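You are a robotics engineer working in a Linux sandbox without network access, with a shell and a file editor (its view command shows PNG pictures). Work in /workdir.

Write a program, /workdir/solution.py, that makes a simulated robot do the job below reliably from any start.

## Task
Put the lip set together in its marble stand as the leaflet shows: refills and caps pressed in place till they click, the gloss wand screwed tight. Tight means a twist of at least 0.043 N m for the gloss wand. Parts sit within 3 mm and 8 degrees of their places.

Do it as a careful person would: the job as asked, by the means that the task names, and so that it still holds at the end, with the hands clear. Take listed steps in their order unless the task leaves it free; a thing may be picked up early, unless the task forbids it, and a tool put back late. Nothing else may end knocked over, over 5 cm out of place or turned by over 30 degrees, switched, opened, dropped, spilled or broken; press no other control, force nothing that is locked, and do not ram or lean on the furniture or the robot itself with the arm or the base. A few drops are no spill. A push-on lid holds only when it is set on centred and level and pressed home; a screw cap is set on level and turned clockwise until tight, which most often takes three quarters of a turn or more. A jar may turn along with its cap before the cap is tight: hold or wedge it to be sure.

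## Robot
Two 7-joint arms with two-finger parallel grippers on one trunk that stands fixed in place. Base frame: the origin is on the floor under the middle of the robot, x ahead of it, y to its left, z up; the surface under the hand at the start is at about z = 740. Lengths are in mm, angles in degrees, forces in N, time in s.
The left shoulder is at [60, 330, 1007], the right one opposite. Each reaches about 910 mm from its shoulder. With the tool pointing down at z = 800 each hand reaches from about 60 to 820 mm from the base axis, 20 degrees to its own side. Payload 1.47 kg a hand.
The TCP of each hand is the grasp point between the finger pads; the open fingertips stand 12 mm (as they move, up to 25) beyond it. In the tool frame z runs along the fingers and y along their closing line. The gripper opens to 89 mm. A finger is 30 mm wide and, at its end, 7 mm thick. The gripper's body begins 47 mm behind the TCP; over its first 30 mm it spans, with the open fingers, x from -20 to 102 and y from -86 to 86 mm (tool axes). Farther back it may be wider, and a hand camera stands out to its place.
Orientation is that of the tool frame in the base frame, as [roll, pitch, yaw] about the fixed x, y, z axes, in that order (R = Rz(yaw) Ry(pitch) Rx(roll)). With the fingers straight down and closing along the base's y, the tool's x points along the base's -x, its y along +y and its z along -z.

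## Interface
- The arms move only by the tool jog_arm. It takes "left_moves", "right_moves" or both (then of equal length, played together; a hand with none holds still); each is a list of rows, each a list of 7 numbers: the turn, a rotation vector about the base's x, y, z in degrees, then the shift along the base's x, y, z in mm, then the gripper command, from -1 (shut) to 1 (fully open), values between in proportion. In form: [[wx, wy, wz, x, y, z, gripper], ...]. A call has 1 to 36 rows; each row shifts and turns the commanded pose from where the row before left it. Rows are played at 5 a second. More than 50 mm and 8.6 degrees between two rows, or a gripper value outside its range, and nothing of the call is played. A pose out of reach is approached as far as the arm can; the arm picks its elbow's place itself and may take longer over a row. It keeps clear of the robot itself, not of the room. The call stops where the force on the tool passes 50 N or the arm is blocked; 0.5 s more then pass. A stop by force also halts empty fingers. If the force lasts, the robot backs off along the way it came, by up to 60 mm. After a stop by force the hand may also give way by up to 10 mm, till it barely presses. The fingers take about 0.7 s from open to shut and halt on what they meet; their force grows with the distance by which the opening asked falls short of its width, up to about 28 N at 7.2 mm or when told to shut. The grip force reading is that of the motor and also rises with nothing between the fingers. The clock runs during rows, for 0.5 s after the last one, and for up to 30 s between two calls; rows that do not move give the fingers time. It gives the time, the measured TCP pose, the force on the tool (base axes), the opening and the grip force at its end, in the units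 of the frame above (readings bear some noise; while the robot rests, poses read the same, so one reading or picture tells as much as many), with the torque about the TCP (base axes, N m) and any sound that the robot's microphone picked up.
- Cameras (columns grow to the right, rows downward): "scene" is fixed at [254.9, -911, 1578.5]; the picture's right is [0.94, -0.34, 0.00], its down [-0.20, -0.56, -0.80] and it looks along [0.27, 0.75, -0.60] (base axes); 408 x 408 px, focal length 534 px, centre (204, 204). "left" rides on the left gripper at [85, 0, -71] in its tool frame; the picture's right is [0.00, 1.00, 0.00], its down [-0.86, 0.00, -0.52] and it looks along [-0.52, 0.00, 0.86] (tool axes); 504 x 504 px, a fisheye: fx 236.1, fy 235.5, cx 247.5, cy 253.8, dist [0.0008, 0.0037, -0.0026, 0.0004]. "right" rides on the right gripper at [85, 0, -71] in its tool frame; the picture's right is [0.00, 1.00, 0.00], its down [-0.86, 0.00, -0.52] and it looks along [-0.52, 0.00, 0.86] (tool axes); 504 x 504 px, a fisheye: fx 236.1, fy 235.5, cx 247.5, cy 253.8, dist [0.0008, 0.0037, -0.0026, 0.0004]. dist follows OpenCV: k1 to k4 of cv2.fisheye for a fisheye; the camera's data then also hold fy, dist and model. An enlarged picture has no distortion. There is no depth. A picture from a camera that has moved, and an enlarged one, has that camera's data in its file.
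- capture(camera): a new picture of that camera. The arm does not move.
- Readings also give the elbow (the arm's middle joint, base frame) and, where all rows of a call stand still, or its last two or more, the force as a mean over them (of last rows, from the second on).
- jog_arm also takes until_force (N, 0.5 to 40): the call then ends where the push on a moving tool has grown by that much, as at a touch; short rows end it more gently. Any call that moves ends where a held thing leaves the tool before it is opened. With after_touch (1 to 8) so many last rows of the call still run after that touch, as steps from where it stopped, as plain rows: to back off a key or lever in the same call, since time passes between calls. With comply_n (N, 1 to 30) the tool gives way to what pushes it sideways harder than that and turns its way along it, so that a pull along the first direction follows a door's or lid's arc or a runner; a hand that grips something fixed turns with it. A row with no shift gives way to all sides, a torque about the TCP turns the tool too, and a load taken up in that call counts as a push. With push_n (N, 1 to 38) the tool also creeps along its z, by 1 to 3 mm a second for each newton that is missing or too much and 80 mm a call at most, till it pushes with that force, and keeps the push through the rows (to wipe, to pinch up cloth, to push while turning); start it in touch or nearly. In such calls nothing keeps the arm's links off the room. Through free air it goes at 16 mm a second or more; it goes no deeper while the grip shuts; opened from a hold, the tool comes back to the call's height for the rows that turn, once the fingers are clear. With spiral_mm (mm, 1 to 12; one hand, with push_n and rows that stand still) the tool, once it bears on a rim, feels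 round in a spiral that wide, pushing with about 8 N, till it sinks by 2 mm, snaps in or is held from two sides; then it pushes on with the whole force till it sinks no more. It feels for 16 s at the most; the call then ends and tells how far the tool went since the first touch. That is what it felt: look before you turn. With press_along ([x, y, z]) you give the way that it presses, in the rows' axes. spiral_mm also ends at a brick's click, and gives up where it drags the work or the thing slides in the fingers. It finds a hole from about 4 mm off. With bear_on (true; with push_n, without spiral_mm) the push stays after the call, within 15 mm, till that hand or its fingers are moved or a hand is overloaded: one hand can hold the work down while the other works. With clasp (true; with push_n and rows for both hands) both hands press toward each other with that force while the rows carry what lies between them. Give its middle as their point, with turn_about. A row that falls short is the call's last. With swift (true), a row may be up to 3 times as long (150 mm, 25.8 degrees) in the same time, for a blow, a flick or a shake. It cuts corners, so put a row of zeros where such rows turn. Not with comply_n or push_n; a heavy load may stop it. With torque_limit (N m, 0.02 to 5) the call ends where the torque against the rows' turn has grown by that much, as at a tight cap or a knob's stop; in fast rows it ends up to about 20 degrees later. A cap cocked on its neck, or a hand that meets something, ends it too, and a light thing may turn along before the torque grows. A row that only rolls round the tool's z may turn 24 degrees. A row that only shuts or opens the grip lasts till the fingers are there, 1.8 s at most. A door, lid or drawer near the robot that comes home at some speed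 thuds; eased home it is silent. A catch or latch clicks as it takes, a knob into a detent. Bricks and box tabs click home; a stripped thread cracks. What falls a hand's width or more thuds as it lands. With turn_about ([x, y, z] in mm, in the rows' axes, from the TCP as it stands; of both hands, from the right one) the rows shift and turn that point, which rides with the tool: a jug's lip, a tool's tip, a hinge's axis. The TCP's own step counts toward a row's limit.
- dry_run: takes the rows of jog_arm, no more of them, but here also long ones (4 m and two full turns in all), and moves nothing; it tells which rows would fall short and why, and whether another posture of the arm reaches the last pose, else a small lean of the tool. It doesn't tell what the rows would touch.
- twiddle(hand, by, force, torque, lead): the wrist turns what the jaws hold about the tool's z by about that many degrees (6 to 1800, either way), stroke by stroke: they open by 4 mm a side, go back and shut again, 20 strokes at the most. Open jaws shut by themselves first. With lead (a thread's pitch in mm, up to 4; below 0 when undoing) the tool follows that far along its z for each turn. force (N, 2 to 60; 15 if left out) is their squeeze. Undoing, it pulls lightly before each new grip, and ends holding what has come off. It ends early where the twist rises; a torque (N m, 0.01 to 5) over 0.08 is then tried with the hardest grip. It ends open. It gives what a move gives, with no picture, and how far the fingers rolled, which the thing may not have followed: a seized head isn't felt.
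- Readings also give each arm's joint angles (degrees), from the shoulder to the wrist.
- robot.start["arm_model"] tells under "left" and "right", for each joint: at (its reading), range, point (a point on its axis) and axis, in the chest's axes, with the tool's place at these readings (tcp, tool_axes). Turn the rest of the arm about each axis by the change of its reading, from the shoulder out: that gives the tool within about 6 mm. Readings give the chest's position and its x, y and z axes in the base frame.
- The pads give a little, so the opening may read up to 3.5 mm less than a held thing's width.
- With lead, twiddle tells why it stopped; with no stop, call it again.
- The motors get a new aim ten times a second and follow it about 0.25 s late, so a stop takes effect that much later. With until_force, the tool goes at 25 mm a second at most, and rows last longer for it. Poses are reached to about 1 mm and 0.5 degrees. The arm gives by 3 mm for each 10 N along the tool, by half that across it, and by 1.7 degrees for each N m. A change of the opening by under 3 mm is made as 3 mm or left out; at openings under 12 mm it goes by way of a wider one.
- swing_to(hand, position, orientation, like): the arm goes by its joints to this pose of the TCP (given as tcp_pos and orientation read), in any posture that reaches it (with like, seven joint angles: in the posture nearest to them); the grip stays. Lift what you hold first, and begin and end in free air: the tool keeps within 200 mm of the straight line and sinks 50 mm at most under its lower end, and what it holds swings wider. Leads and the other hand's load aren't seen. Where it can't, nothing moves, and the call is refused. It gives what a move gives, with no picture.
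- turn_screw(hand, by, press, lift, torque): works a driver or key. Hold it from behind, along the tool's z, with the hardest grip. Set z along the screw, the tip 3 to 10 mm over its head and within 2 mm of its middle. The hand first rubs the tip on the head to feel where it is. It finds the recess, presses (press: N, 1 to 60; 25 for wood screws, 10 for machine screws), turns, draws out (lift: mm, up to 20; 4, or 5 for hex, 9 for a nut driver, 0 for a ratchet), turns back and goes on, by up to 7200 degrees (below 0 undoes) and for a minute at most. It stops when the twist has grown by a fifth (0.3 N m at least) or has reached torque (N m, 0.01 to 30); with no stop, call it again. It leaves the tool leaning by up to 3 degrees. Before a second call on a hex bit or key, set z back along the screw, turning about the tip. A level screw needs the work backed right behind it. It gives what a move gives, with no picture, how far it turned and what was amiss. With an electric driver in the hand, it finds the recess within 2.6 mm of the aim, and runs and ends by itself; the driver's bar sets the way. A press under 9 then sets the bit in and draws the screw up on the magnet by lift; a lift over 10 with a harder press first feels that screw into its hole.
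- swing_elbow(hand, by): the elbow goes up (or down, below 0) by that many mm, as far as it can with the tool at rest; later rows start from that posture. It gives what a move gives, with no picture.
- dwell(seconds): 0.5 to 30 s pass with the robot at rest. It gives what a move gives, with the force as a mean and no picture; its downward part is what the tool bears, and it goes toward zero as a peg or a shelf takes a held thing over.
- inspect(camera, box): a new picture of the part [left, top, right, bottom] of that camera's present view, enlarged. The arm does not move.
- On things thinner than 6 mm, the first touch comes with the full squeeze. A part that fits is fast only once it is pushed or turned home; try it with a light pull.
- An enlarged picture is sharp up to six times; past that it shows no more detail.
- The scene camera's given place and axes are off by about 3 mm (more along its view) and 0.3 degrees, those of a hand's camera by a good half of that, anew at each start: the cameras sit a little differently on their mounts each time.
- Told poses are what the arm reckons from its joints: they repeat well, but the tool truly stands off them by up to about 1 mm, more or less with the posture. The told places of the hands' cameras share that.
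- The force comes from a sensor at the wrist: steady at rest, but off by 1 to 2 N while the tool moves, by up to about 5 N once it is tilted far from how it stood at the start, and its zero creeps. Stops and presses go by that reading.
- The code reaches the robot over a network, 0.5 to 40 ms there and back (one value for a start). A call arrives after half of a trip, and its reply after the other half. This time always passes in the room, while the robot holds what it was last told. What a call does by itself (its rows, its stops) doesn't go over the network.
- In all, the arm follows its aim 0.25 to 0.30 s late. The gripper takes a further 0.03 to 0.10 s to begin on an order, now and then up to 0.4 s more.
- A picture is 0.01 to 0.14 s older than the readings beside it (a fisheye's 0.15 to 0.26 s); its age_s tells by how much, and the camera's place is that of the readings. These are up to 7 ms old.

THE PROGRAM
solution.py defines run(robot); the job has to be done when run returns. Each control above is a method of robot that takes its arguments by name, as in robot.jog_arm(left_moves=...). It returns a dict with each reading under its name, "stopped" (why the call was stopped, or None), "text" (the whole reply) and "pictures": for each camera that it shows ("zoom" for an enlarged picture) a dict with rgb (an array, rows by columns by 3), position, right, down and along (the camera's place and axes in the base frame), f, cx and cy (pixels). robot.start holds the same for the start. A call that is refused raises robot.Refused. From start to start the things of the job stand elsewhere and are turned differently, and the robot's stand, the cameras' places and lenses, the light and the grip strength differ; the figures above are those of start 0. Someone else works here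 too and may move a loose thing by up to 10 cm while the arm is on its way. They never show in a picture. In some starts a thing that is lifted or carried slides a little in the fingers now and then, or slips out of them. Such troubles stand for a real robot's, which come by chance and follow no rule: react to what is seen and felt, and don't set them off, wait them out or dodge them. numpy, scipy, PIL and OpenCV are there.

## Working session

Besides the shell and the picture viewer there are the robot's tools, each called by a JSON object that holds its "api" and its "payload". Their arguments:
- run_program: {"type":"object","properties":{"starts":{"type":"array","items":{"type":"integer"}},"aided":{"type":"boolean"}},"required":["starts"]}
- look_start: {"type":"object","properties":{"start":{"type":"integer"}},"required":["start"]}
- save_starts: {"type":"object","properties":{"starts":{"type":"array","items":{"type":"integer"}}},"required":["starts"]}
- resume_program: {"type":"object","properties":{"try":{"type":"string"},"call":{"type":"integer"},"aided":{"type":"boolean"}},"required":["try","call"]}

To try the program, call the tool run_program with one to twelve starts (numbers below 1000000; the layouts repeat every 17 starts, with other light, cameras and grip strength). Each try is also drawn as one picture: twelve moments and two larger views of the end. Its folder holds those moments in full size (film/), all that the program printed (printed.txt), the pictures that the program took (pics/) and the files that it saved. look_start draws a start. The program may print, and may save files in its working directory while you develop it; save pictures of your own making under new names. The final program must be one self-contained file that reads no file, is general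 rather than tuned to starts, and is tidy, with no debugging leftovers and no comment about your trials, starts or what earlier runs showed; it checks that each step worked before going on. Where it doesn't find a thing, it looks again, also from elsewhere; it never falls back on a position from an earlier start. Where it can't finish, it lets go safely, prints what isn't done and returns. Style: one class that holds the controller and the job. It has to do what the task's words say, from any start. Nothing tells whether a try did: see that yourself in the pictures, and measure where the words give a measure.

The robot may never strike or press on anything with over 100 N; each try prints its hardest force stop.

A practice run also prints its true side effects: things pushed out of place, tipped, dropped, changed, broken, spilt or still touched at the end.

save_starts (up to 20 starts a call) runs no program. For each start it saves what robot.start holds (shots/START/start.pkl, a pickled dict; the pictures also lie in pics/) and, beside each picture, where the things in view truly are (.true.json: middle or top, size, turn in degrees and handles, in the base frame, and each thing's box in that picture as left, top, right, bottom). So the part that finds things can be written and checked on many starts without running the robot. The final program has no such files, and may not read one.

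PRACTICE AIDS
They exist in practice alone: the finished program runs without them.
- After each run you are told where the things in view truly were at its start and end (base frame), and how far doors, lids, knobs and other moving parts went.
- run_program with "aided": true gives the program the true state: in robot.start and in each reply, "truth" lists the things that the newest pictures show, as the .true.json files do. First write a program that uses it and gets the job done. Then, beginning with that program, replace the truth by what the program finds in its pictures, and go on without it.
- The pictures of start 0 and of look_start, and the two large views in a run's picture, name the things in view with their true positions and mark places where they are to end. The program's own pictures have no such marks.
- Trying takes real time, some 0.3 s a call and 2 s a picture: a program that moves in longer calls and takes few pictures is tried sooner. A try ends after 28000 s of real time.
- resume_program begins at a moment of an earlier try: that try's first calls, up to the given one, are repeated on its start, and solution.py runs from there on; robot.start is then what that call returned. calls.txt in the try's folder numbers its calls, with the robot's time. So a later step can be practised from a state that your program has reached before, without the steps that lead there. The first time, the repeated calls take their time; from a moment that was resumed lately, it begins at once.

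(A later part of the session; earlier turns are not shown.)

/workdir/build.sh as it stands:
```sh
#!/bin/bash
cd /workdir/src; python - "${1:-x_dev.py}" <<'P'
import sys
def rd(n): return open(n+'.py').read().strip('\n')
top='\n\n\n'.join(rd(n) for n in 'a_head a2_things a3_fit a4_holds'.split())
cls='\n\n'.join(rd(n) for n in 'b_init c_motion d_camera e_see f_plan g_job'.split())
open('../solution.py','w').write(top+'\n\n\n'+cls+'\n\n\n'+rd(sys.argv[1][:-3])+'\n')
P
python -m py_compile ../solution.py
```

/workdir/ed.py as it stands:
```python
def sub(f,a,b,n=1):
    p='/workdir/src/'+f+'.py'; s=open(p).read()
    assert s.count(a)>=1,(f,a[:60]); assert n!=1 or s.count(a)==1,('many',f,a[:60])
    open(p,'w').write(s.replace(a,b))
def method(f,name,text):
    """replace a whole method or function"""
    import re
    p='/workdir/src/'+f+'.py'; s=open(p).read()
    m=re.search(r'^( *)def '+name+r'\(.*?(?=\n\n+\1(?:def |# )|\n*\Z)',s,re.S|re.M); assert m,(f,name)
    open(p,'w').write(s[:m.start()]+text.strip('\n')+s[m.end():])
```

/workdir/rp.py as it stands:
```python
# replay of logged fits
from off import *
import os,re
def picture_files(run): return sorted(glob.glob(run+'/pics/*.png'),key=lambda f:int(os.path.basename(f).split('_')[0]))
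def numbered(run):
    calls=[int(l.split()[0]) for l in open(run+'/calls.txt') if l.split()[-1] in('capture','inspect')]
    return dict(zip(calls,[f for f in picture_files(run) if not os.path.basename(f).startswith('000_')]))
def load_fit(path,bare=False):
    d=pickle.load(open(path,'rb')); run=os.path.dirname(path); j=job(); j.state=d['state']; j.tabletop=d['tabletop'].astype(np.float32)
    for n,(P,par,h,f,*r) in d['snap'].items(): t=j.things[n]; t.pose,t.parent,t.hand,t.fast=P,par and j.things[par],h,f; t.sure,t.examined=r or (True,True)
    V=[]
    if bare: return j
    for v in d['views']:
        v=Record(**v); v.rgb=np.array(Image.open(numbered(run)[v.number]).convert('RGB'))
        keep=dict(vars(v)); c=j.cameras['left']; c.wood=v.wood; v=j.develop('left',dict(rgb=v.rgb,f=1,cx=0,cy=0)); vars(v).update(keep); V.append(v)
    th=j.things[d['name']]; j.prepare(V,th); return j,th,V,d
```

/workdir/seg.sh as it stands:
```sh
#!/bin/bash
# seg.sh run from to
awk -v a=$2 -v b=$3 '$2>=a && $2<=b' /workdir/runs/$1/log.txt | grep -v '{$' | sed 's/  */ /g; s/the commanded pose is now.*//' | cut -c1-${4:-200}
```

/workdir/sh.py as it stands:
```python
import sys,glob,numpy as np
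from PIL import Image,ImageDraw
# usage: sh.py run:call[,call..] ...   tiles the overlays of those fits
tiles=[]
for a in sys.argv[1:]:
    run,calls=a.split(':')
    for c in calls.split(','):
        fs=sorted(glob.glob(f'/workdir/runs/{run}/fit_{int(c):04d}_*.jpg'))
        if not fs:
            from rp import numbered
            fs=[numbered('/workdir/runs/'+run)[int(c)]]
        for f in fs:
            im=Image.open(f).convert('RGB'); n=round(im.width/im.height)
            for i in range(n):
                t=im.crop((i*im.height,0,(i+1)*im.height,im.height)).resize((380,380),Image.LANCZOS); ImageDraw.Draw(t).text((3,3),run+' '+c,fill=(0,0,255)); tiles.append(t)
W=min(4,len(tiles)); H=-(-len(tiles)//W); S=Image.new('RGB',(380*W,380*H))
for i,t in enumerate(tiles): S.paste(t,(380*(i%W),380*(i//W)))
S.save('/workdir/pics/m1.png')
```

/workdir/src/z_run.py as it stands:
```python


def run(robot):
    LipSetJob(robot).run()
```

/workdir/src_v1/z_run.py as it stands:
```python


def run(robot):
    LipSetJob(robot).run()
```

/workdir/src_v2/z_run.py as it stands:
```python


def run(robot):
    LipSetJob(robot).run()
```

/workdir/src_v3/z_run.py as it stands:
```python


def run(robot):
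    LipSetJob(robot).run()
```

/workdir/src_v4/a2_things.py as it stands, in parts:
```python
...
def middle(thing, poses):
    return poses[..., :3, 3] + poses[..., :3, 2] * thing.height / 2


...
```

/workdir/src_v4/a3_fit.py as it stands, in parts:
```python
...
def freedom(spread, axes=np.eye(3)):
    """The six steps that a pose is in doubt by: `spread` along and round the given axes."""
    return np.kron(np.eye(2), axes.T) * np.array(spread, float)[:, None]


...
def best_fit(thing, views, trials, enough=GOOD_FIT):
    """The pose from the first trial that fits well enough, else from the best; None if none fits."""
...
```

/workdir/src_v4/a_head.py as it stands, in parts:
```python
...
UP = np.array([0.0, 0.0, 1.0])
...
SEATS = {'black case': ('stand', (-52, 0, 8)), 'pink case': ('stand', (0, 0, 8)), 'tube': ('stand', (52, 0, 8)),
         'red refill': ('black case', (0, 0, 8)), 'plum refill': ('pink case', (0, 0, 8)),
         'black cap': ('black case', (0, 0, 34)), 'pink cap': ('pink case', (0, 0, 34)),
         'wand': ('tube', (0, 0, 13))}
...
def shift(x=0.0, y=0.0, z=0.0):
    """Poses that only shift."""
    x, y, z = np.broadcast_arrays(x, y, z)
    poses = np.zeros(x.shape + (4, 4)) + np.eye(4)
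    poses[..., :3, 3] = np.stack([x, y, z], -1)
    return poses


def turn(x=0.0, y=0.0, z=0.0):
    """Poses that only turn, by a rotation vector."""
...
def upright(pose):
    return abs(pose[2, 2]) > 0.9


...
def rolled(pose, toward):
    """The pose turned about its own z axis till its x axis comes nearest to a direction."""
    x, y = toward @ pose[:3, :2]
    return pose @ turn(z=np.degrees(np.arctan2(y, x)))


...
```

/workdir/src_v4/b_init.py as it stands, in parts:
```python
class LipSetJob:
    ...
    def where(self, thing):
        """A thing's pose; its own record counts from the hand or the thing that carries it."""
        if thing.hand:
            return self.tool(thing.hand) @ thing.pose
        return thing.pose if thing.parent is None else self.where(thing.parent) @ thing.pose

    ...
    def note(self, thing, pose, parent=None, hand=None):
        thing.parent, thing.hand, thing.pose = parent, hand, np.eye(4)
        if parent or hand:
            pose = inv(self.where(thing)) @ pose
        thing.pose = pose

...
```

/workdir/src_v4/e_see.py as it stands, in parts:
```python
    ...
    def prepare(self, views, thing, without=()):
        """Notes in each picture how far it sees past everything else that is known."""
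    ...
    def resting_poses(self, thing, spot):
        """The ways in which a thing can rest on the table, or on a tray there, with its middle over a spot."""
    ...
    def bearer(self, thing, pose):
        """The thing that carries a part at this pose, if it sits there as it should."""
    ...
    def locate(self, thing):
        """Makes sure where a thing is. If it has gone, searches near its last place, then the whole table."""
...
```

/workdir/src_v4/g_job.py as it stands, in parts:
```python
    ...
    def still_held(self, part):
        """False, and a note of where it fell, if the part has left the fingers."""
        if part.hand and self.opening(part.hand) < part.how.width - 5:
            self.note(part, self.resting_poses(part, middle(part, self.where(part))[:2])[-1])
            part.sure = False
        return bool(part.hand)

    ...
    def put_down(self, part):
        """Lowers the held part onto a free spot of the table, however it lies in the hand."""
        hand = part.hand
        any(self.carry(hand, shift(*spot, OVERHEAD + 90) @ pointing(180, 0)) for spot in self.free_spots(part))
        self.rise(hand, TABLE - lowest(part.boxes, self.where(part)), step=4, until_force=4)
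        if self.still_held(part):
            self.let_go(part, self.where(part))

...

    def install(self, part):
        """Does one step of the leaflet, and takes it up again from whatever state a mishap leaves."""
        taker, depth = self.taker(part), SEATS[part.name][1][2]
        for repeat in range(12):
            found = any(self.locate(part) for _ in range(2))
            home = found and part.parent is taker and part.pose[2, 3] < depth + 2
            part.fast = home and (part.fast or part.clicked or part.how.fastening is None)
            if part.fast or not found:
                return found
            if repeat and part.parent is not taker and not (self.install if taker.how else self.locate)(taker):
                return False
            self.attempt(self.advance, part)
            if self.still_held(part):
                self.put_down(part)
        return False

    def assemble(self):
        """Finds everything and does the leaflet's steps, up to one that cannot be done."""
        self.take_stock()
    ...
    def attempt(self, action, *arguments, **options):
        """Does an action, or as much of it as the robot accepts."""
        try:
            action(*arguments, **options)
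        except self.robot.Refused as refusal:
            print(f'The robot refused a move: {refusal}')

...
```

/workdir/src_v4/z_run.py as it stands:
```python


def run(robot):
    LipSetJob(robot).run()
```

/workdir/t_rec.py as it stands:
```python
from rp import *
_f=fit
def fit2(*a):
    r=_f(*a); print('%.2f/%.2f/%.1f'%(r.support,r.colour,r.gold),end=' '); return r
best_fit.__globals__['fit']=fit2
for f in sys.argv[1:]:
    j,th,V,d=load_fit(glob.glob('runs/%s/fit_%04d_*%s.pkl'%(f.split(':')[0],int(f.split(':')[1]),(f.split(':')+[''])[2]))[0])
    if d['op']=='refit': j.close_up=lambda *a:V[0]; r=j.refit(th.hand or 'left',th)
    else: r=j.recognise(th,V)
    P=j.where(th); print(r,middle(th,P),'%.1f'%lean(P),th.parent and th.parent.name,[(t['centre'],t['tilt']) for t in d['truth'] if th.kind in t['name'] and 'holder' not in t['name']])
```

```bash
cd /workdir && python brief.py 038 1000 | grep "start25[23]"; n=$(grep "DROP plum" runs/038_start253/log.txt | awk '{print $2}'); ./seg.sh 038_start253 $n $((n+70)) 190 | grep -v "locate\|} deliver" | head -22
```

```text
038_start252 | bcase: Pl18/0/0 carry!@89 SLIP@89 Pl18/0/0 | pcase: Pl30/15/15 DROP carry!@175 SLIP@175 rec pink case!@184 Pr70/15/75 | tube: Pl17/45/45 DROP carry!@276 SLIP@276 rec tube!@285 Pl27/15/75 | rrefi: Pr12/0/0/17 | prefi: Pr12/0/0/17 | bcap: Pl23/30/60 carry!@477 SLIP@477 ^ Pl23/60/30 DROP carry!@522 SLIP@522 rec black cap!@531 rec black cap!@545 rec black cap!@566 rec black cap!@572 rec black cap!@592 rec black cap!@600 rec black cap!@607 locate!@607 rec black cap!@613 rec black cap!@628 rec black cap!@634 rec black cap!@641 rec black cap!@662 rec black cap!@669 rec black cap!@688 rec black cap!@694 rec black cap!@700 locate!@700 install!@700 | grip 28.3 END 1052
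038_start253 | bcase: Pl31/15/15 | pcase: Pl19/0/0 | tube: Pr9/15/15 DROP carry!@193 SLIP@193 Pl3/0/0 | rrefi: Pl17/0/0/14 | prefi: Pl13/0/0 DROP carry!@335 SLIP@335 ^ Pl17/8/0 ins!@382[ -2.3 1.9 -52. ] refit pink case!@390 FOLLOW@394 refit pink case!@402 FOLLOW@406 refit pink case!@414 FOLLOW@418 snap carry!@423 carry!@424 carry!@429 carry!@430 PUTDOWN@437 rec plum refill!@445 locate!@478 rec plum refill!@484 locate!@518 install!@518 | grip 28.3 END 712
 488 333 DROP plum refill [405.8 272.5 871.9]
 490 335 carry left False
 490 335 still_held plum refill False
 502 344 recognise plum refill True [0.30/0.00/0.5 0.19/-1.00/0.5 0.77/0.15/0.5 0.70/0.48/0.5] moved [ 3.2 -3.3 26.7] -> [409.1 269.1 799.7] lean 180.0 in None err [ 3.1 -1.9 8.7] tilt 0
 517 352 recognise plum refill True [0.43/-0.15/0.5 0.57/-0.08/0.5 0.22/0.67/0.5 0.84/0.76/0.5] moved [-0.2 2.7 -7.1] -> [408.9 271.8 792.6] lean 7.9 in None err [2.9 0.8 1.6] tilt 0
 527 362 recognise stand True [0.95/0.97/0.5] moved [-0.1 -0.1 -0. ] -> [405.6 272. 753.3] lean 0.1 in None err [ 0.6 -0. 0.3] tilt 0
 527 362 recognise pink case True [0.94/0.90/0.6] moved [-0.2 0.1 -0.1] -> [405.7 271.8 770.3] lean 0.1 in stand err [-0.3 -0.2 0.3] tilt 0
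 527 362 } install pink case True
 527 362 plan plum refill left cost 17 pick tilt 8 hold [ 0. 0. 64.5] lean 0 cpu 0.9
 536 366 refit plum refill left True [0.69/0.60/0.5 0.67/0.65/0.5] moved [ 0.4 -0.1 0.1] -> [409.3 271.7 792.7] lean 7.8 in None err [3.3 0.7 1.7] tilt 0
 540 369 refit plum refill left True [0.73/0.66/0.5 0.68/0.33/0.5] moved [-0.1 -0. 0.1] -> [409.2 271.7 792.8] lean 7.8 in None err [3.2 0.7 1.8] tilt 0
 545 372 } take plum refill True
 545 372 lookout plum refill offset [ 0. 0. 82.5] tilt 0 cam up cpu 0.2
 550 378 refit plum refill left True [0.76/0.51/0.5 0.94/0.58/0.5] moved [-0.3 -0.6 -1.8] -> [405.8 271.8 870.2] lean 2.7 in left err [ 0.8 -0.2 -0.8] tilt 2
 552 380 refit pink case left True [0.47/-0.38/-0.5 0.68/0.53/0.3] moved [15.6 -3.8 1.1] -> [421.3 268. 771.4] lean 0.3 in stand err [ 7.3 -5. -16.6] tilt 0
 555 382 > jog_arm [421.0, 269.0, 875.0] F [0.2, 0.0, 0.3] T [0.01, 0.04, 0.0] w 13.9 g 28.2 the force on the tool changed by as much as was asked; the c 
 555 382 } insert plum refill False off goal (tool axes) [ -2.3 1.9 -52. ] base [ 0.9 0.2 52.1]
 555 382 lookout plum refill offset [ 0. 0. 81.5] tilt 2 cam down cpu 0.3
 559 388 refit plum refill left True [0.97/0.72/0.5] moved [0.1 0.4 0.5] -> [420.7 268.1 872.9] lean 0.3 in left err [ 0.7 0.1 -0.1] tilt 0
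 560 390 refit pink case left False [0.63/0.50/0.2 0.64/0.50/0.2] moved [0. 0. 0.] -> [421.3 268. 771.4] lean 0.3 in stand err [ 7.3 -5. -16.6] tilt 0
 562 392 guesses stand [array([410., 272., 753.])]
 563 394 recognise stand True [1.04/0.92/0.5] moved [-4. -0.5 0.1] -> [406.1 271.8 753.1] lean 0.1 in None err [ 0.1 -0.2 0.1] tilt 0
```

```bash
cd /workdir && python sh.py 038_start253:344,352,378,380 038_start252:531,545; ./seg.sh 038_start252 520 550 190 | grep -v "locate\|} deliver" | head
```

```text
 751 520 DROP black cap [624.1 21.4 861.9]
 753 522 carry left False
 753 522 still_held black cap False
 764 531 recognise black cap False [0.40/0.36/-0.1 0.30/0.53/-0.2 0.22/0.16/0.5 0.46/0.42/0.5] moved [0. 0. 0.] -> [623.7 20.8 778.5] lean 90.0 in None err [ -0.3 2.8 -37.5] tilt 4
 778 539 guesses black cap [array([626., 18., 806.])]
 788 545 recognise black cap False [0.31/0.33/-0.5 0.31/0.33/-0.5 0.29/0.41/-0.1 0.29/0.62/0.4 0.19/0.66/0.5 0.24/0.62/0.3 0.26/0.64/0.4 0.27/0.58/0.4 0.22/0.53/0.2 0.19/0.56/0.3 0.19/0.54/0
```

View /workdir/pics/m1.png

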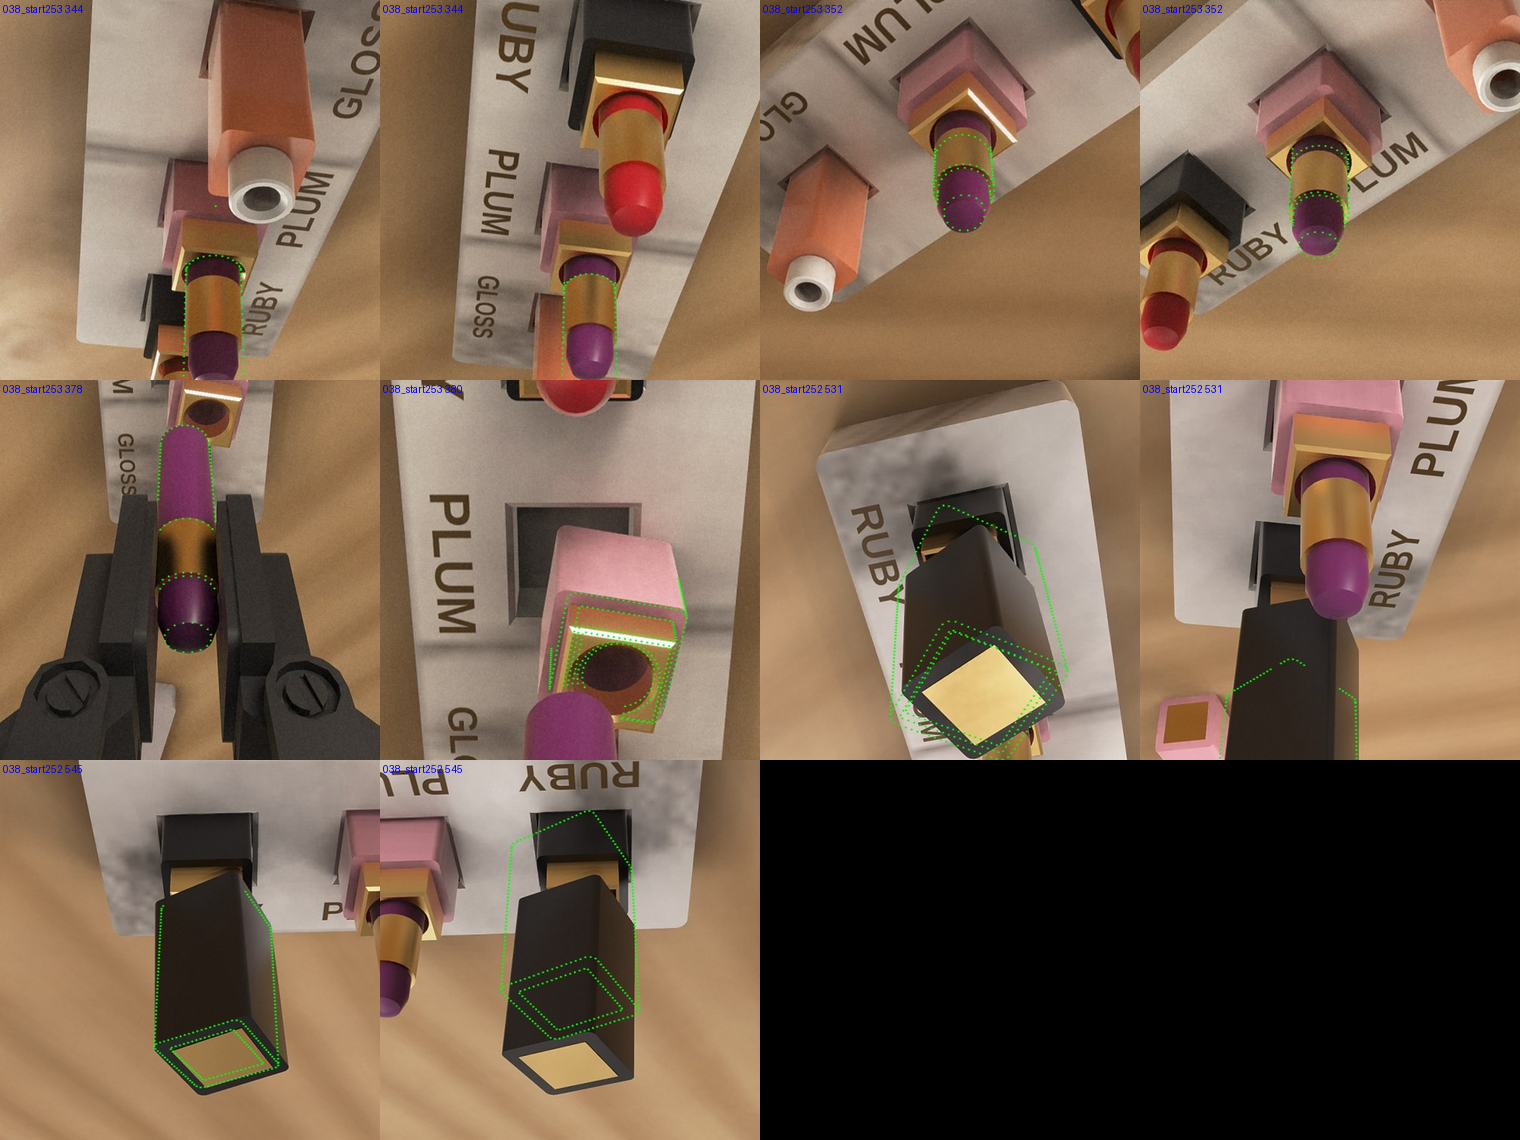

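```bash
cd /workdir && python - <<'E'
from ed import *
method('e_see','recognise','''
    def trials_for(self, part):
        """The fits that are worth trying on a part about where it is thought to be, the likeliest first."""
        pose, how = self.where(part), part.how
        near, level = freedom((4, 4, 0, 0, 0, 10)), freedom((1.5, 1.5, 1, 0.3, 0.3, 3))
        sitting, askew = freedom((0.7, 0.7, 2, 0.3, 0.3, 3)), freedom((1.5, 1.5, 1.5, 3, 3, 3))
        spot, yaws = middle(part, pose)[:2], turn(z=np.arange(0, 1 if how.round else 90, 15))
        homes = [home for _, home in self.homes(part) if np.linalg.norm(home[:2, 3] - spot) < 20]
        resting = np.r_[pose[None], self.resting_poses(part, spot)]
        trials = [(home @ shift(z=height), None, sitting) for home in homes for height in (how.loose / 2, 0, how.loose)]
        trials += [(start, near, level) for start in (pose, pose @ shift(z=part.height) @ turn(y=180))]
        if upright(pose) and not how.round:
            trials += [(pose @ yaw, freedom((3, 3, 0, 0, 0, 0)), level) for yaw in yaws]
        trials += [(resting, freedom((9, 9, 0, 0, 0, 15)), level)]
        # A part that was dropped may be perched on the rim of its seat, or lean on something.
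        trials += [(home @ shift(z=how.entry) @ yaw, None, askew, 0.1) for home in homes for yaw in yaws]
        return trials + [(resting, freedom((9, 9, 8, 18, 18, 18)), askew, 0.12)]

    def recognise(self, thing, views):
        """Settles a thing's pose from close views, whichever way round it lies. False if it is not in them."""
        self.prepare(views, thing)
        if thing.how is None:
            near, level = freedom((4, 4, 0, 0, 0, 10)), freedom((1.5, 1.5, 1, 0.3, 0.3, 3))
            trials = [(thing.pose @ turn(z=yaw), near, level) for yaw in ((0,) if thing.examined else (0, 180))]
            pose = best_fit(thing, views, trials, enough=np.inf)
        else:
            pose = best_fit(thing, views, self.trials_for(thing))
        thing.sure = pose is not None
        if thing.sure:
            pose = rolled(pose, UP) if thing.how and thing.how.round and not upright(pose) else pose
            self.note(thing, pose, self.bearer(thing, pose))
            thing.examined = True
        return thing.sure
''')
method('g_job','install','''
    def install(self, part):
        """Does one step of the leaflet, and takes it up again from whatever state a mishap leaves."""
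        taker, depth = self.taker(part), SEATS[part.name][1][2]
        secure = self.install if taker.how else self.locate
        for repeat in range(12):
            found = self.locate(part) or secure(taker) and self.locate(part)
            home = found and part.parent is taker and part.pose[2, 3] < depth + 2
            part.fast = home and (part.fast or part.clicked or part.how.fastening is None)
            if part.fast or not found:
                return found
            if repeat and part.parent is not taker and not secure(taker):
                return False
            self.attempt(self.advance, part)
            if self.still_held(part):
                self.put_down(part)
        return False
''')
E
python t_rec.py 038_start253:344 038_start252:531 038_start252:545 029_start213:142 029_start213:156 2>&1 | sed 's/  */ /g' | cut -c1-420
```

```text
0.91/0.64/0.5 True [405.98 271.81 792.37] 0.2 pink case [([373.0, 312.0, 790.0], 0), ([406.0, 271.0, 791.0], 0)]
0.31/0.31/0.0 0.29/0.24/-0.1 0.28/0.33/0.1 0.40/0.36/-0.1 0.30/0.53/-0.2 0.22/0.16/0.5 0.42/0.45/0.1 0.98/0.56/0.9 True [623.25 17.87 815.36] 3.1 None [([624.0, 18.0, 816.0], 4), ([740.0, -71.0, 752.0], 90)]
0.31/0.33/-0.5 0.31/0.33/-0.5 0.29/0.41/-0.1 0.29/0.62/0.4 0.19/0.66/0.5 0.24/0.62/0.3 0.26/0.64/0.4 0.27/0.58/0.4 0.22/0.53/0.2 0.19/0.56/0.3 0.19/0.54/0.3 0.27/0.61/0.4 0.37/0.65/0.6 0.98/0.86/1.0 True [623.07 18.19 815.44] 3.4 None [([624.0, 18.0, 816.0], 4), ([740.0, -71.0, 752.0], 90)]
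0.12/0.06/-0.8 0.12/0.06/-0.8 0.12/0.06/-0.8 0.26/0.29/-0.9 0.31/0.63/0.2 0.31/0.61/0.2 0.29/0.10/-0.8 0.23/0.12/-0.8 0.27/0.14/-0.8 0.21/0.13/-0.8 0.24/0.13/-0.8 0.26/0.09/-0.8 0.61/0.86/0.6 False [636.89 35.56 778.5 ] 90.0 None [([589.0, 33.0, 770.0], 0), ([634.0, 27.0, 780.0], 62)]
0.15/-0.19/-0.8 0.15/-0.19/-0.8 0.15/-0.19/-0.8 0.33/0.34/-0.1 0.31/0.14/-0.9 0.28/0.35/-0.0 0.19/-0.08/-0.8 0.18/-0.09/-0.8 0.15/-0.09/-0.8 0.16/-0.09/-0.8 0.20/-0.03/-0.8 0.18/-0.04/-0.8 0.92/0.74/0.5 True [633.96 26.62 781.34] 60.7 None [([589.0, 33.0, 770.0], 0), ([634.0, 27.0, 780.0], 62)]
```

{"api": "save_starts", "payload": {"starts": [252,253]}}

```text
shots/252: start.pkl, pics/000_scene.true.json, pics/000_right.true.json, pics/000_left.true.json
shots/253: start.pkl, pics/000_scene.true.json, pics/000_right.true.json, pics/000_left.true.json
```

```bash
cd /workdir && python mkres.py 038_start252 531 "black cap"
```

```text
(no output)
```

{"api": "resume_program", "payload": {"try": "038_start252", "call": 531, "aided": true}}

```text
start 252: the program ran to its end; ended at 847 s after 59 calls; force stops 0; side effects: none; picture: runs/040_start252/film.png
truly, at the start (base frame, mm): marble lipstick stand middle [580.0, 42.0, 753.0], turned 152.0 degrees; lipstick case middle [489.0, 276.0, 762.0], turned 179.0 degrees; lipstick case middle [713.0, 13.0, 762.0], turned 66.0 degrees; lip gloss tube middle [802.0, -8.0, 772.0], turned -176.0 degrees; lipstick refill middle [708.0, -296.0, 778.0], turned -114.0 degrees; square lipstick cap middle [591.0, 219.0, 752.0], turned -77.0 degrees; lipstick refill middle [727.0, -256.0, 778.0], turned -114.0 degrees; square lipstick cap middle [740.0, -71.0, 752.0], turned -9.0 degrees; gloss wand middle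 [685.0, -347.0, 799.0], turned -114.0 degrees; refill holder middle [705.0, -303.0, 771.0], turned -114.0 degrees
truly, at the end (base frame, mm): marble lipstick stand middle [581.0, 42.0, 753.0], turned 152.0 degrees; lipstick case middle [627.0, 18.0, 770.0], turned 152.0 degrees; lipstick case middle [581.0, 42.0, 770.0], turned -118.0 degrees; lip gloss tube middle [535.0, 66.0, 780.0], turned -28.0 degrees; lipstick refill middle [627.0, 18.0, 790.0], turned -103.0 degrees; square lipstick cap middle [627.0, 18.0, 806.0], turned -118.0 degrees; lipstick refill middle [581.0, 42.0, 790.0], turned -103.0 degrees; square lipstick cap middle [740.0, -71.0, 752.0], turned -9.0 degrees; gloss wand middle [685.0, -347.0, 799.0], turned -114.0 degrees
Not done: pink cap, wand
```

```bash
cd /workdir && python brief.py $(ls runs | tail -1 | cut -c1-3) 600; python mkres.py 038_start253 344 "plum refill"
```

```text
040_start252 | bcap: Pr3/4/0/14 | grip 28.0 END 847
```

{"api": "resume_program", "payload": {"try": "038_start253", "call": 344, "aided": true}}

```text
start 253: the program ran to its end; ended at 576 s after 51 calls; force stops 0; side effects: none; picture: runs/041_start253/film.png
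truly, at the start (base frame, mm): marble lipstick stand middle [405.0, 272.0, 753.0], turned -50.0 degrees; lipstick case middle [749.0, 197.0, 762.0], turned -48.0 degrees; lipstick case middle [681.0, 167.0, 762.0], turned -68.0 degrees; lip gloss tube middle [745.0, -94.0, 772.0], turned -73.0 degrees; lipstick refill middle [564.0, 9.0, 778.0], turned -62.0 degrees; square lipstick cap middle [557.0, 368.0, 752.0], turned 148.0 degrees; lipstick refill middle [544.0, 47.0, 778.0], turned -62.0 degrees; square lipstick cap middle [678.0, -27.0, 752.0], turned -58.0 degrees; gloss wand middle [591.0, -41.0, 799.0], turned -62.0 degrees; refill holder middle [568.0, 2.0, 771.0], turned -62.0 degrees
truly, at the end (base frame, mm): marble lipstick stand middle [406.0, 272.0, 753.0], turned -50.0 degrees; lipstick case middle [373.0, 311.0, 770.0], turned 40.0 degrees; lipstick case middle [406.0, 272.0, 770.0], turned -50.0 degrees; lip gloss tube middle [439.0, 231.0, 780.0], turned -50.0 degrees; lipstick refill middle [373.0, 311.0, 790.0], turned -95.0 degrees; square lipstick cap middle [557.0, 368.0, 752.0], turned 148.0 degrees; lipstick refill middle [406.0, 272.0, 790.0], turned 4.0 degrees; square lipstick cap middle [678.0, -27.0, 752.0], turned -58.0 degrees; gloss wand middle [591.0, -41.0, 799.0], turned -62.0 degrees
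Not done: black cap, pink cap, wand
```

```bash
cd /workdir && python brief.py $(ls runs | tail -1 | cut -c1-3) 600; python brief.py 038 1300 | grep -v "start25[23]" | grep -o "start[0-9]*\|UNWIND@[0-9]*\|FORCESTOP@[0-9]*\|RESCUE\|PUTDOWN\|travel!@[0-9]*\|locate![@0-9]*\|ins!@[0-9]*\|take!@[0-9]*\|DROP" | tr '\n' ' '
```

```text
041_start253 | prefi: Pl12/0/0 snap/17 | grip 28.0 END 576
start238 DROP DROP start239 DROP DROP DROP DROP start240 DROP DROP DROP start242 DROP take!@166 DROP DROP start246 DROP DROP DROP start248 DROP DROP DROP DROP DROP locate!@788 start250 DROP DROP DROP take!@631 DROP start254 DROP DROP ins!@549 DROP 
```

```bash
cd /workdir && ./build.sh z_run.py && awk 'length>120' solution.py | head; wc solution.py; cp -r src src_v5; cat solution.py | sed -n 1,420p
```

```text
 1542  9615 80727 solution.py
"""Puts the lip set together in its marble stand, in the leaflet's order.

Lengths are in mm, angles in degrees and forces in N. A pose is a 4 x 4 matrix in the base
frame; most helpers also take stacks of poses. A thing's own frame lies in the middle of its
foot, with z along its length.
"""
from types import SimpleNamespace as Record

import cv2
import numpy as np
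from scipy.spatial.transform import Rotation

TABLE = 740.0
HANDS = {'left': 1, 'right': -1}
FULL_OPENING = 89.0
WRIST_BACK = 247.0
OVERHEAD = TABLE + 88.0
THREAD_PITCH = 3.0
UP = np.array([0.0, 0.0, 1.0])
GOOD_FIT, FAIR_FIT = 0.8, 0.62
OVERVIEW = [(470, 220), (700, 220), (470, -220), (700, -220)]
MAP_CORNER, MAP_CELL = np.array([160, -760]), 4
MAP = MAP_CORNER + MAP_CELL * np.dstack(np.meshgrid(np.arange(270), np.arange(380)))


THINGS = [('leaflet', 'leaflet', 'grey'), ('stand', 'stand', 'grey'), ('holder', 'holder', 'grey'),
          ('red refill', 'refill', 'red'), ('plum refill', 'refill', 'plum'), ('wand', 'wand', 'gold'),
          ('tube', 'tube', 'orange'), ('black cap', 'cap', 'black'), ('black case', 'case', 'black'),
          ('pink cap', 'cap', 'pink'), ('pink case', 'case', 'pink')]

# The leaflet's steps in their order: the part, the thing that takes it, and the place of its foot there.
SEATS = {'black case': ('stand', (-52, 0, 8)), 'pink case': ('stand', (0, 0, 8)), 'tube': ('stand', (52, 0, 8)),
         'red refill': ('black case', (0, 0, 8)), 'plum refill': ('pink case', (0, 0, 8)),
         'black cap': ('black case', (0, 0, 34)), 'pink cap': ('pink case', (0, 0, 34)),
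         'wand': ('tube', (0, 0, 13))}

# Where parts wait in the holder.
STOCK = {'red refill': (-8, 0, 4), 'plum refill': (-52, 0, 4), 'wand': (48, 0, 19)}

# A part is gripped across its `width`, within its `band`, and above what is `sunk` in its seat. Counted
# from its final place, it meets the seat at `entry`, rests at `loose` and may be let go at `drop`.
HANDLING = {
    'case': Record(width=25, band=(0, 34), sunk=18, entry=18, loose=0, drop=8, round=False, fastening=None),
    'tube': Record(width=18, band=(0, 56), sunk=18, entry=18, loose=0, drop=8, round=False, fastening=None),
    'refill': Record(width=14, band=(0, 55), sunk=36, entry=36, loose=1, drop=20, round=True, fastening='press'),
    'cap': Record(width=25, band=(0, 48), sunk=2, entry=10, loose=2, drop=0, round=False, fastening='press'),
    'wand': Record(width=19, band=(43, 80), sunk=45, entry=52, loose=5, drop=0, round=True, fastening='screw')}


def body(*rings, x=0.0, soft=()):
    """A stack of rings: height, half size, corner radius and the colour of the surface that follows.

    The rings numbered in `soft` show no edge in a picture.
    """
    sizes = np.array([(z, *np.broadcast_to(half, 2), radius) for z, half, radius, _ in rings], float)
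    return Record(x=x, rings=sizes, colours=[ring[3] for ring in rings],
                  sharp=[number not in soft for number in range(len(rings))])


def bore(floor, top, half, radius, chamfer, x=0.0):
    """A hole with a chamfered mouth."""
    mouth = radius + chamfer if radius else 0
    return body((floor, half, radius, 'hole'), (top - chamfer, half, radius, 'hole'),
                (top, half + chamfer, mouth, 'hole'), x=x, soft=[0])


def shape_of(kind, c):
    """The solid bodies and the holes of a kind of thing whose main colour is c."""
    return {
        'fingers': ([body((low, half, radius, c), (low + thickness, half, radius, c), x=x)
                     for x, half, radius, thickness, lows in (
                         (-7.6, (18.75, 14.75), 2.9, 2.2, (-46.9, 44.7)),
                         (-9.1, (19.85, 15.6), 0.6, 5, (-51.9, 46.9))) for low in lows], []),
        'leaflet': ([body((0, (210, 1), 0, c), (325, (210, 1), 0, c))], []),
        'stand': ([body((0, (85, 36), 4, c), (26, (85, 36), 4, c))],
                  [bore(8, 26, half, 0, 1.5, x) for x, half in ((-52, 12.8), (0, 12.8), (52, 9.3))]),
        'holder': ([body((0, (75, 28), 4.7, c), (16, (75, 28), 4.7, c)),
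                    body((16, 12, 4, c), (62, 12, 4, c), x=48)],
                   [bore(4, 16, 7.5, 7.5, 1, x) for x in (-52, -8)]),
        'case': ([body((0, 12.5, 2, c), (34, 12.5, 2, c), (34, 9.75, 0, 'gold'), (43.1, 9.75, 0, 'gold'),
                       (44, 8.9, 0, 'gold'))], [bore(8, 44, 7.3, 7.3, 1)]),
        'cap': ([body((0, 12.5, 2, c), (48, 12.5, 2, c), (48, 9.1, 0, 'gold'))],
                [body((0, 10.75, 0, 'hole'), (1, 10, 0, 'hole'), (45, 10, 0, 'hole'), soft=[2])]),
        'tube': ([body((0, 9, 2, c), (56, 9, 2, c), (56, 6.2, 6.2, 'grey'), (65, 6.2, 6.2, 'grey'))],
                 [bore(20, 65, 3.5, 3.5, 1.2)]),
        'refill': ([body((0, 7, 7, c), (39, 7, 7, 'gold'), (55, 7, 7, c), (55, 6, 6, c), (60, 6, 6, c),
                         (65.1, 4.5, 4.5, c), (67.5, 1, 1, c), soft=[4, 6])], []),
        'wand': ([body((0, 1.5, 1.5, 'orange'), (1.5, 2.5, 2.5, 'orange'), (10, 2.5, 2.5, 'orange'),
                       (10, 1.7, 1.7, 'grey'), (43, 1.7, 1.7, c), (43, 9.5, 9.5, c), (53, 9.5, 9.5, c),
                       (80, 9.5, 9.5, c), (81, 8.5, 8.5, c), soft=[1, 2, 3, 4])], []),
    }[kind]


# Poses

def shift(x=0.0, y=0.0, z=0.0):
    """Poses that only shift."""
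    x, y, z = np.broadcast_arrays(x, y, z)
    poses = np.zeros(x.shape + (4, 4)) + np.eye(4)
    poses[..., :3, 3] = np.stack([x, y, z], -1)
    return poses


def turn(x=0.0, y=0.0, z=0.0):
    """Poses that only turn, by a rotation vector."""
    vector = np.stack(np.broadcast_arrays(x, y, z), -1)
    poses = shift(np.zeros(vector.shape[:-1]))
    matrices = Rotation.from_rotvec(vector.reshape(-1, 3), degrees=True).as_matrix()
    poses[..., :3, :3] = matrices.reshape(vector.shape[:-1] + (3, 3))
    return poses


def pose_from(position, rotation):
    pose = shift(*position)
    pose[:3, :3] = rotation
    return pose


def apply(poses, points):
    """Points of a frame, as seen from outside it."""
    return points @ np.swapaxes(poses[..., :3, :3], -1, -2) + poses[..., None, :3, 3]


def difference(start, end):
    """The turn and the shift, in base axes, that lead from one pose to another."""
    rotation = end[..., :3, :3] @ np.swapaxes(start[..., :3, :3], -1, -2)
    return Rotation.from_matrix(rotation).as_rotvec(degrees=True), end[..., :3, 3] - start[..., :3, 3]


def apart(start, end):
    """By how many degrees and mm two poses differ."""
    return [np.linalg.norm(part, axis=-1) for part in difference(start, end)]


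def lean(poses):
    """The angle between a pose's z axis and the vertical."""
    return np.degrees(np.arccos(np.clip(poses[..., 2, 2], -1, 1)))


def upright(pose):
    return abs(pose[2, 2]) > 0.9


def mean_pose(poses):
    return pose_from(np.mean(poses, 0)[:3, 3], Rotation.from_matrix(np.array(poses)[:, :3, :3]).mean().as_matrix())


def rolled(pose, toward):
    """The pose turned about its own z axis till its x axis comes nearest to a direction."""
    x, y = toward @ pose[:3, :2]
    return pose @ turn(z=np.degrees(np.arctan2(y, x)))


def combinations(*values):
    """Every combination of the values, as one flat array for each."""
    return [grid.ravel() for grid in np.meshgrid(*values, indexing='ij')]


def pointing(heading, tilt):
    """The tool pointing down with its camera opposite the heading; a tilt swings the fingers that way."""
    return turn(z=heading) @ turn(y=180 - np.asarray(tilt, float))


inv = np.linalg.inv


# Boxes, as (poses, half sizes), stand in for solid things when room is checked.

def boxes_from(limits):
    limits = np.array(limits, float).reshape(-1, 3, 2)
    return shift(*limits.mean(2).T), np.abs(limits[..., 1] - limits[..., 0]) / 2


def joined(*groups):
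    return tuple(np.concatenate(parts) for parts in zip(*groups))


def gap(first, second):
    """A lower bound of the distance between two sets of boxes; the first may be a stack of sets."""
    (a, a_half), (b, b_half) = first, second
    relative = inv(a)[..., None, :3, :] @ b
    rotation, offset = relative[..., :3], relative[..., 3]
    spread = np.abs(rotation)
    along_a = np.abs(offset) - a_half[:, None] - np.einsum('...bij,bj->...bi', spread, b_half)
    along_b = (np.abs(np.einsum('...ij,...i->...j', rotation, offset)) - b_half
               - np.einsum('...abij,ai->...abj', spread, a_half))
    return np.maximum(along_a, along_b).max(-1).min((-1, -2))


def ray_lengths(origin, directions, boxes):
    """How far each ray runs till it meets each box."""
    lengths = []
    for inverse, half in zip(inv(boxes[0]), boxes[1]):
        start, way = apply(inverse, origin[None]).T, inverse[:3, :3] @ directions.T + 1e-9
        near = ((-np.sign(way) * half[:, None] - start) / way).max(0)
        far = ((np.sign(way) * half[:, None] - start) / way).min(0)
        lengths.append(np.where((near < far) & (near > 0), near, np.inf))
    return np.array(lengths)


def fingertip(opening):
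    """How far the fingers reach beyond the tool point; they swing on 55 mm links."""
    return np.sqrt(55 ** 2 - (opening / 2 - 9) ** 2) - 30


def finger_boxes(opening):
    y, tip = opening / 2, fingertip(opening)
    finger = [(-16, 16, y, y + 7, tip - 42, tip), (-8, 8, y + 7, y + 13, tip - 42, tip - 10),
              (-15, 15, y + 2, y + 21, tip - 56, tip - 36), (-15, 15, 12, y + 34, -50, tip - 52)]
    return boxes_from(finger + [(a, b, -c, -d, e, f) for a, b, c, d, e, f in finger])


def housing_boxes():
    poses, halves = boxes_from([(-20, 22, -54, 54, -80, -47), (-8, 8, -86, 86, -90, -44),
                                (-36, 36, -54, 54, -160, -80), (-56, -32, -25, 25, -120, -84),
                                (-45, 45, -45, 45, -290, -160), (30, 80, -6, 6, -128, -90)])
    camera = shift(92, 0, -83) @ turn(y=-31)
    return joined((poses, halves), (camera[None], np.array([[13.0, 14, 13]])))


def hand_boxes(opening):
    poses, halves = housing_boxes()
    return joined(finger_boxes(opening), (poses, halves + 5))


# Things

def outline(solid, ring, spacing):
    """Evenly spaced points round a ring, their outward normals and the length that each stands for."""
    z, half, radius = ring[0], ring[1:3], max(ring[3], 0.01)
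    angles = np.radians(np.add.outer([0, 90, 180, 270], np.linspace(0, 90, 13))).ravel()
    normals = np.c_[np.cos(angles), np.sin(angles)]
    points = np.repeat([[1, 1], [-1, 1], [-1, -1], [1, -1]], 13, 0) * (half - radius) + radius * normals
    loop = np.c_[points + (solid.x, 0), np.full(len(points), z), normals, np.zeros(len(points))]
    loop = np.r_[loop, loop[:1]]
    run = np.r_[0, np.cumsum(np.linalg.norm(np.diff(loop[:, :2], axis=0), axis=1))]
    count = 4 * max(2, round(run[-1] / spacing / 4))
    places = (np.arange(count) + 0.5) * run[-1] / count
    samples = np.stack([np.interp(places, run, column) for column in loop.T], 1)
    return samples[:, :3], unit(samples[:, 3:]), run[-1] / count


def within(solids, points, margin=0.0):
    """Which points lie inside one of the bodies, once these are grown by a margin."""
    inside = np.zeros(points.shape[:-1], bool)
    for solid in solids:
        z, heights = points[..., 2], solid.rings[:, 0]
        half_x, half_y, radius = (np.interp(z, heights, column) for column in solid.rings.T[1:])
        x, y = np.abs(points[..., 0] - solid.x) - half_x + radius, np.abs(points[..., 1]) - half_y + radius
        distance = np.hypot(np.maximum(x, 0), np.maximum(y, 0)) + np.minimum(np.maximum(x, y), 0) - radius
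        inside |= (distance < margin) & (z > heights[0] - margin) & (z < heights[-1] + margin)
    return inside


def surface(solids, holes, spacing):
    """Patches that cover a thing: their middles, their normals scaled by area, and their colours."""
    patches = []
    for solid in solids:
        ends = solid.rings[[0, -1]]
        middles = np.maximum(ends - np.outer(ends[:, 1:3].min(1), [0, 1, 1, 1]), 0)
        rings = np.r_[middles[:1], solid.rings, middles[1:]]
        for low, high, colour in zip(rings, rings[1:], solid.colours[:1] + solid.colours):
            rise, growth = (high - low)[:2]
            count = int(np.ceil(np.hypot(rise, growth) / spacing))
            for share in (np.arange(count) + 0.5) / max(count, 1):
                points, normals, length = outline(solid, low + share * (high - low), spacing)
                areas = (normals * rise - (0, 0, growth)) * length / count
                patches.append((points, areas, np.where(within(holes, points, 0.1), 'hole', colour)))
    points, areas, colours = joined(*patches)
    bare = ~within(solids, points + 0.5 * unit(areas))
    return points[bare], areas[bare], colours[bare]


def new_thing(name, kind, colour):
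    solids, holes = shape_of(kind, colour)
    limits = []
    for solid in solids:
        for (low, x, y, _), (high, *_) in zip(solid.rings, solid.rings[1:]):
            if high > low:
                limits.append((solid.x - x, solid.x + x, -y, y, low, high))
    height = max(limit[5] for limit in limits)
    size = max(height, 2 * limits[0][1])
    return Record(name=name, kind=kind, colour=colour, solids=solids, holes=holes, boxes=boxes_from(limits),
                  height=height, size=size, surface=surface(solids, holes, size / 14),
                  how=HANDLING.get(kind), pose=None, parent=None, hand=None,
                  sure=True, examined=False, clicked=False, fast=False, tried=[])


def middle(thing, poses):
    return poses[..., :3, 3] + poses[..., :3, 2] * thing.height / 2


def corners(boxes, margin):
    signs = np.transpose(combinations(*[(-1, 1)] * 3))
    return apply(boxes[0], signs * (boxes[1] + margin)[:, None]).reshape(-1, 3)


def lowest(boxes, poses):
    """The height of the boxes' lowest point at each pose."""
    placed = poses[..., None, :, :] @ boxes[0]
    return (placed[..., 2, 3] - (np.abs(placed[..., 2, :3]) * boxes[1]).sum(-1)).min(-1)


def highest(boxes, poses):
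    return -lowest(boxes, turn(x=180) @ poses)


# Pictures


def view_of(picture, pose):
    return Record(rgb=picture['rgb'], pose=pose, fisheye=picture.get('model') == 'fisheye',
                  focal=np.array([picture['f'], picture.get('fy', picture['f'])]),
                  centre=np.array([picture['cx'], picture['cy']]) - 0.5)


def project(view, points):
    """The columns and rows at which a picture shows points of the base frame."""
    local = (points - view.pose[:3, 3]) @ view.pose[:3, :3]
    if view.fisheye:
        radius = np.hypot(local[..., 0], local[..., 1]) + 1e-9
        scale = np.arctan2(radius, local[..., 2]) / radius
    else:
        scale = 1 / np.maximum(local[..., 2], 1)
    return view.centre + view.focal * local[..., :2] * scale[..., None]


def sight_lines(view, pixels):
    """The directions in which a picture's pixels look."""
    plane = (pixels - view.centre) / view.focal
    if view.fisheye:
        angle = np.linalg.norm(plane, axis=-1, keepdims=True)
        return np.c_[unit(plane) * np.sin(angle), np.cos(angle)] @ view.pose[:3, :3].T
    return unit(np.c_[plane, np.ones(len(plane))]) @ view.pose[:3, :3].T


def sample(image, pixels):
    """An image's values at these places; zero outside it."""
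    return cv2.remap(image, pixels.astype(np.float32), None, cv2.INTER_LINEAR)


def unit(vectors):
    return vectors / (np.linalg.norm(vectors, axis=-1, keepdims=True) + 1e-9)


# Each colour, relative to the wood: the ends of its streak in (log red / green, log blue / green),
# the streak's width, and the range of its log brightness.

SHADES = {'wood': ((-0.02, 0.04), (0.03, -0.03), 0.04, (-0.45, 0.6)),
          'grey': ((-0.17, 0.3), (-0.1, 0.17), 0.04, (-0.45, 0.9)),
          'black': ((-0.19, 0.31), (0.01, -0.01), 0.05, (-3, -0.6)),
          'pink': ((0.06, 0.36), (0.21, 0.27), 0.055, (-0.7, 0.8)),
          'orange': ((0.22, -0.01), (0.35, -0.07), 0.06, (-0.55, 0.5)),
          'red': ((0.55, 0.3), (1.1, 0.33), 0.11, (-1.8, 0.3)),
          'plum': ((0.17, 0.53), (0.5, 0.77), 0.07, (-1.8, 0.4)),
          'gold': ((-0.02, -0.15), (0.22, -0.5), 0.065, (-0.8, 0.8))}


def colour_evidence(rgb, wood):
    """For each colour an image that runs from -1 (another colour) to 1 (this one)."""
    smooth = cv2.GaussianBlur(rgb.astype(np.float32), (0, 0), 0.6)
    red, green, blue = np.moveaxis(np.log((smooth + 8) / (wood + 8)), -1, 0)
    brightness, distances = (red + green + blue) / 3, {}
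    # A channel that is clipped may truly be any higher.
    slack = np.moveaxis(np.float32(smooth > 250), -1, 0)
    for colour, (start, end, width, (darkest, brightest)) in SHADES.items():
        off = np.inf
        for shade in np.linspace(start, end, 5, dtype=np.float32):
            misses = [(shade[0] - red + green, slack[0]), (shade[1] - blue + green, slack[2])]
            off = np.minimum(off, sum((miss - np.clip(miss, -slack[1], own)) ** 2 for miss, own in misses))
        excess = brightness - np.clip(brightness, darkest, brightest)
        distances[colour] = np.sqrt(off / width ** 2 + (excess / 0.1) ** 2)
    evidence = {}
    for colour, distance in distances.items():
        rival = np.min([distances[pale] for pale in ('wood', 'grey', 'pink') if pale != colour], 0)
        evidence[colour] = np.clip(np.minimum(rival, 2.8) - distance, -1, 1).astype(np.float32)
    # Gold may glint white, black may mirror grey, and a hole need not be dark.
    evidence['black'] = np.maximum(evidence['black'], np.minimum(evidence['grey'], 0))
    evidence['gold'] = np.maximum(evidence['gold'], np.clip(5 * (brightness - 0.5), -1, 0).astype(np.float32))
    evidence['hole'] = np.clip(-5 * (brightness + 0.25), -0.3, 1).astype(np.float32)
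    return evidence


def votes_for(colour, views, height):
    """A map of how well the pictures agree on a colour at some height over the table, from 0 to 2."""
    points = np.dstack([MAP, np.full(MAP.shape[:2], TABLE + height)])
    votes, voters = 0, 1.0
    for view in views:
        pixels = project(view, points)
        shown = np.linalg.norm(points - view.pose[:3, 3], axis=2) < sample(view.unclaimed, pixels)
        votes, voters = votes + shown * (sample(view.evidence[colour], pixels) + 1), voters + shown
    return votes / voters


def nudged(poses, steps, pivot):
    """Poses shifted and turned by steps (x, y, z and a rotation vector) about a point of their own."""
    centre = shift(*np.moveaxis(apply(poses, pivot[None])[..., 0, :], -1, 0))
    steps = np.moveaxis(steps, -1, 0)
    return shift(*steps[:3]) @ centre @ turn(*steps[3:]) @ inv(centre) @ poses


def colour_match(thing, poses, views, only=None):
    """How much of the thing's surface, in square mm, the pictures confirm at each pose, and of how much."""
    points, areas, colours = (column[thing.surface[2] == only] if only else column for column in thing.surface)
    points, areas = apply(poses, points), areas @ np.swapaxes(poses[:, :3, :3], 1, 2)
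    score, total = 0, 1e-6
    for view in views:
        sight = view.pose[:3, 3] - points
        distance = np.sqrt(np.einsum('npi,npi->np', sight, sight))
        pixels = project(view, points)
        usual = view.pose[2, 3] - TABLE
        weight = np.maximum(np.einsum('npi,npi->np', areas, sight), 0) * usual ** 2 / distance ** 3
        weight *= distance < sample(view.unclaimed, pixels)
        for colour in set(colours):
            chosen = colours == colour
            score = score + (weight[:, chosen] * sample(view.evidence[colour], pixels[:, chosen])).sum(1)
        total = total + weight.sum(1)
    return score, total
```

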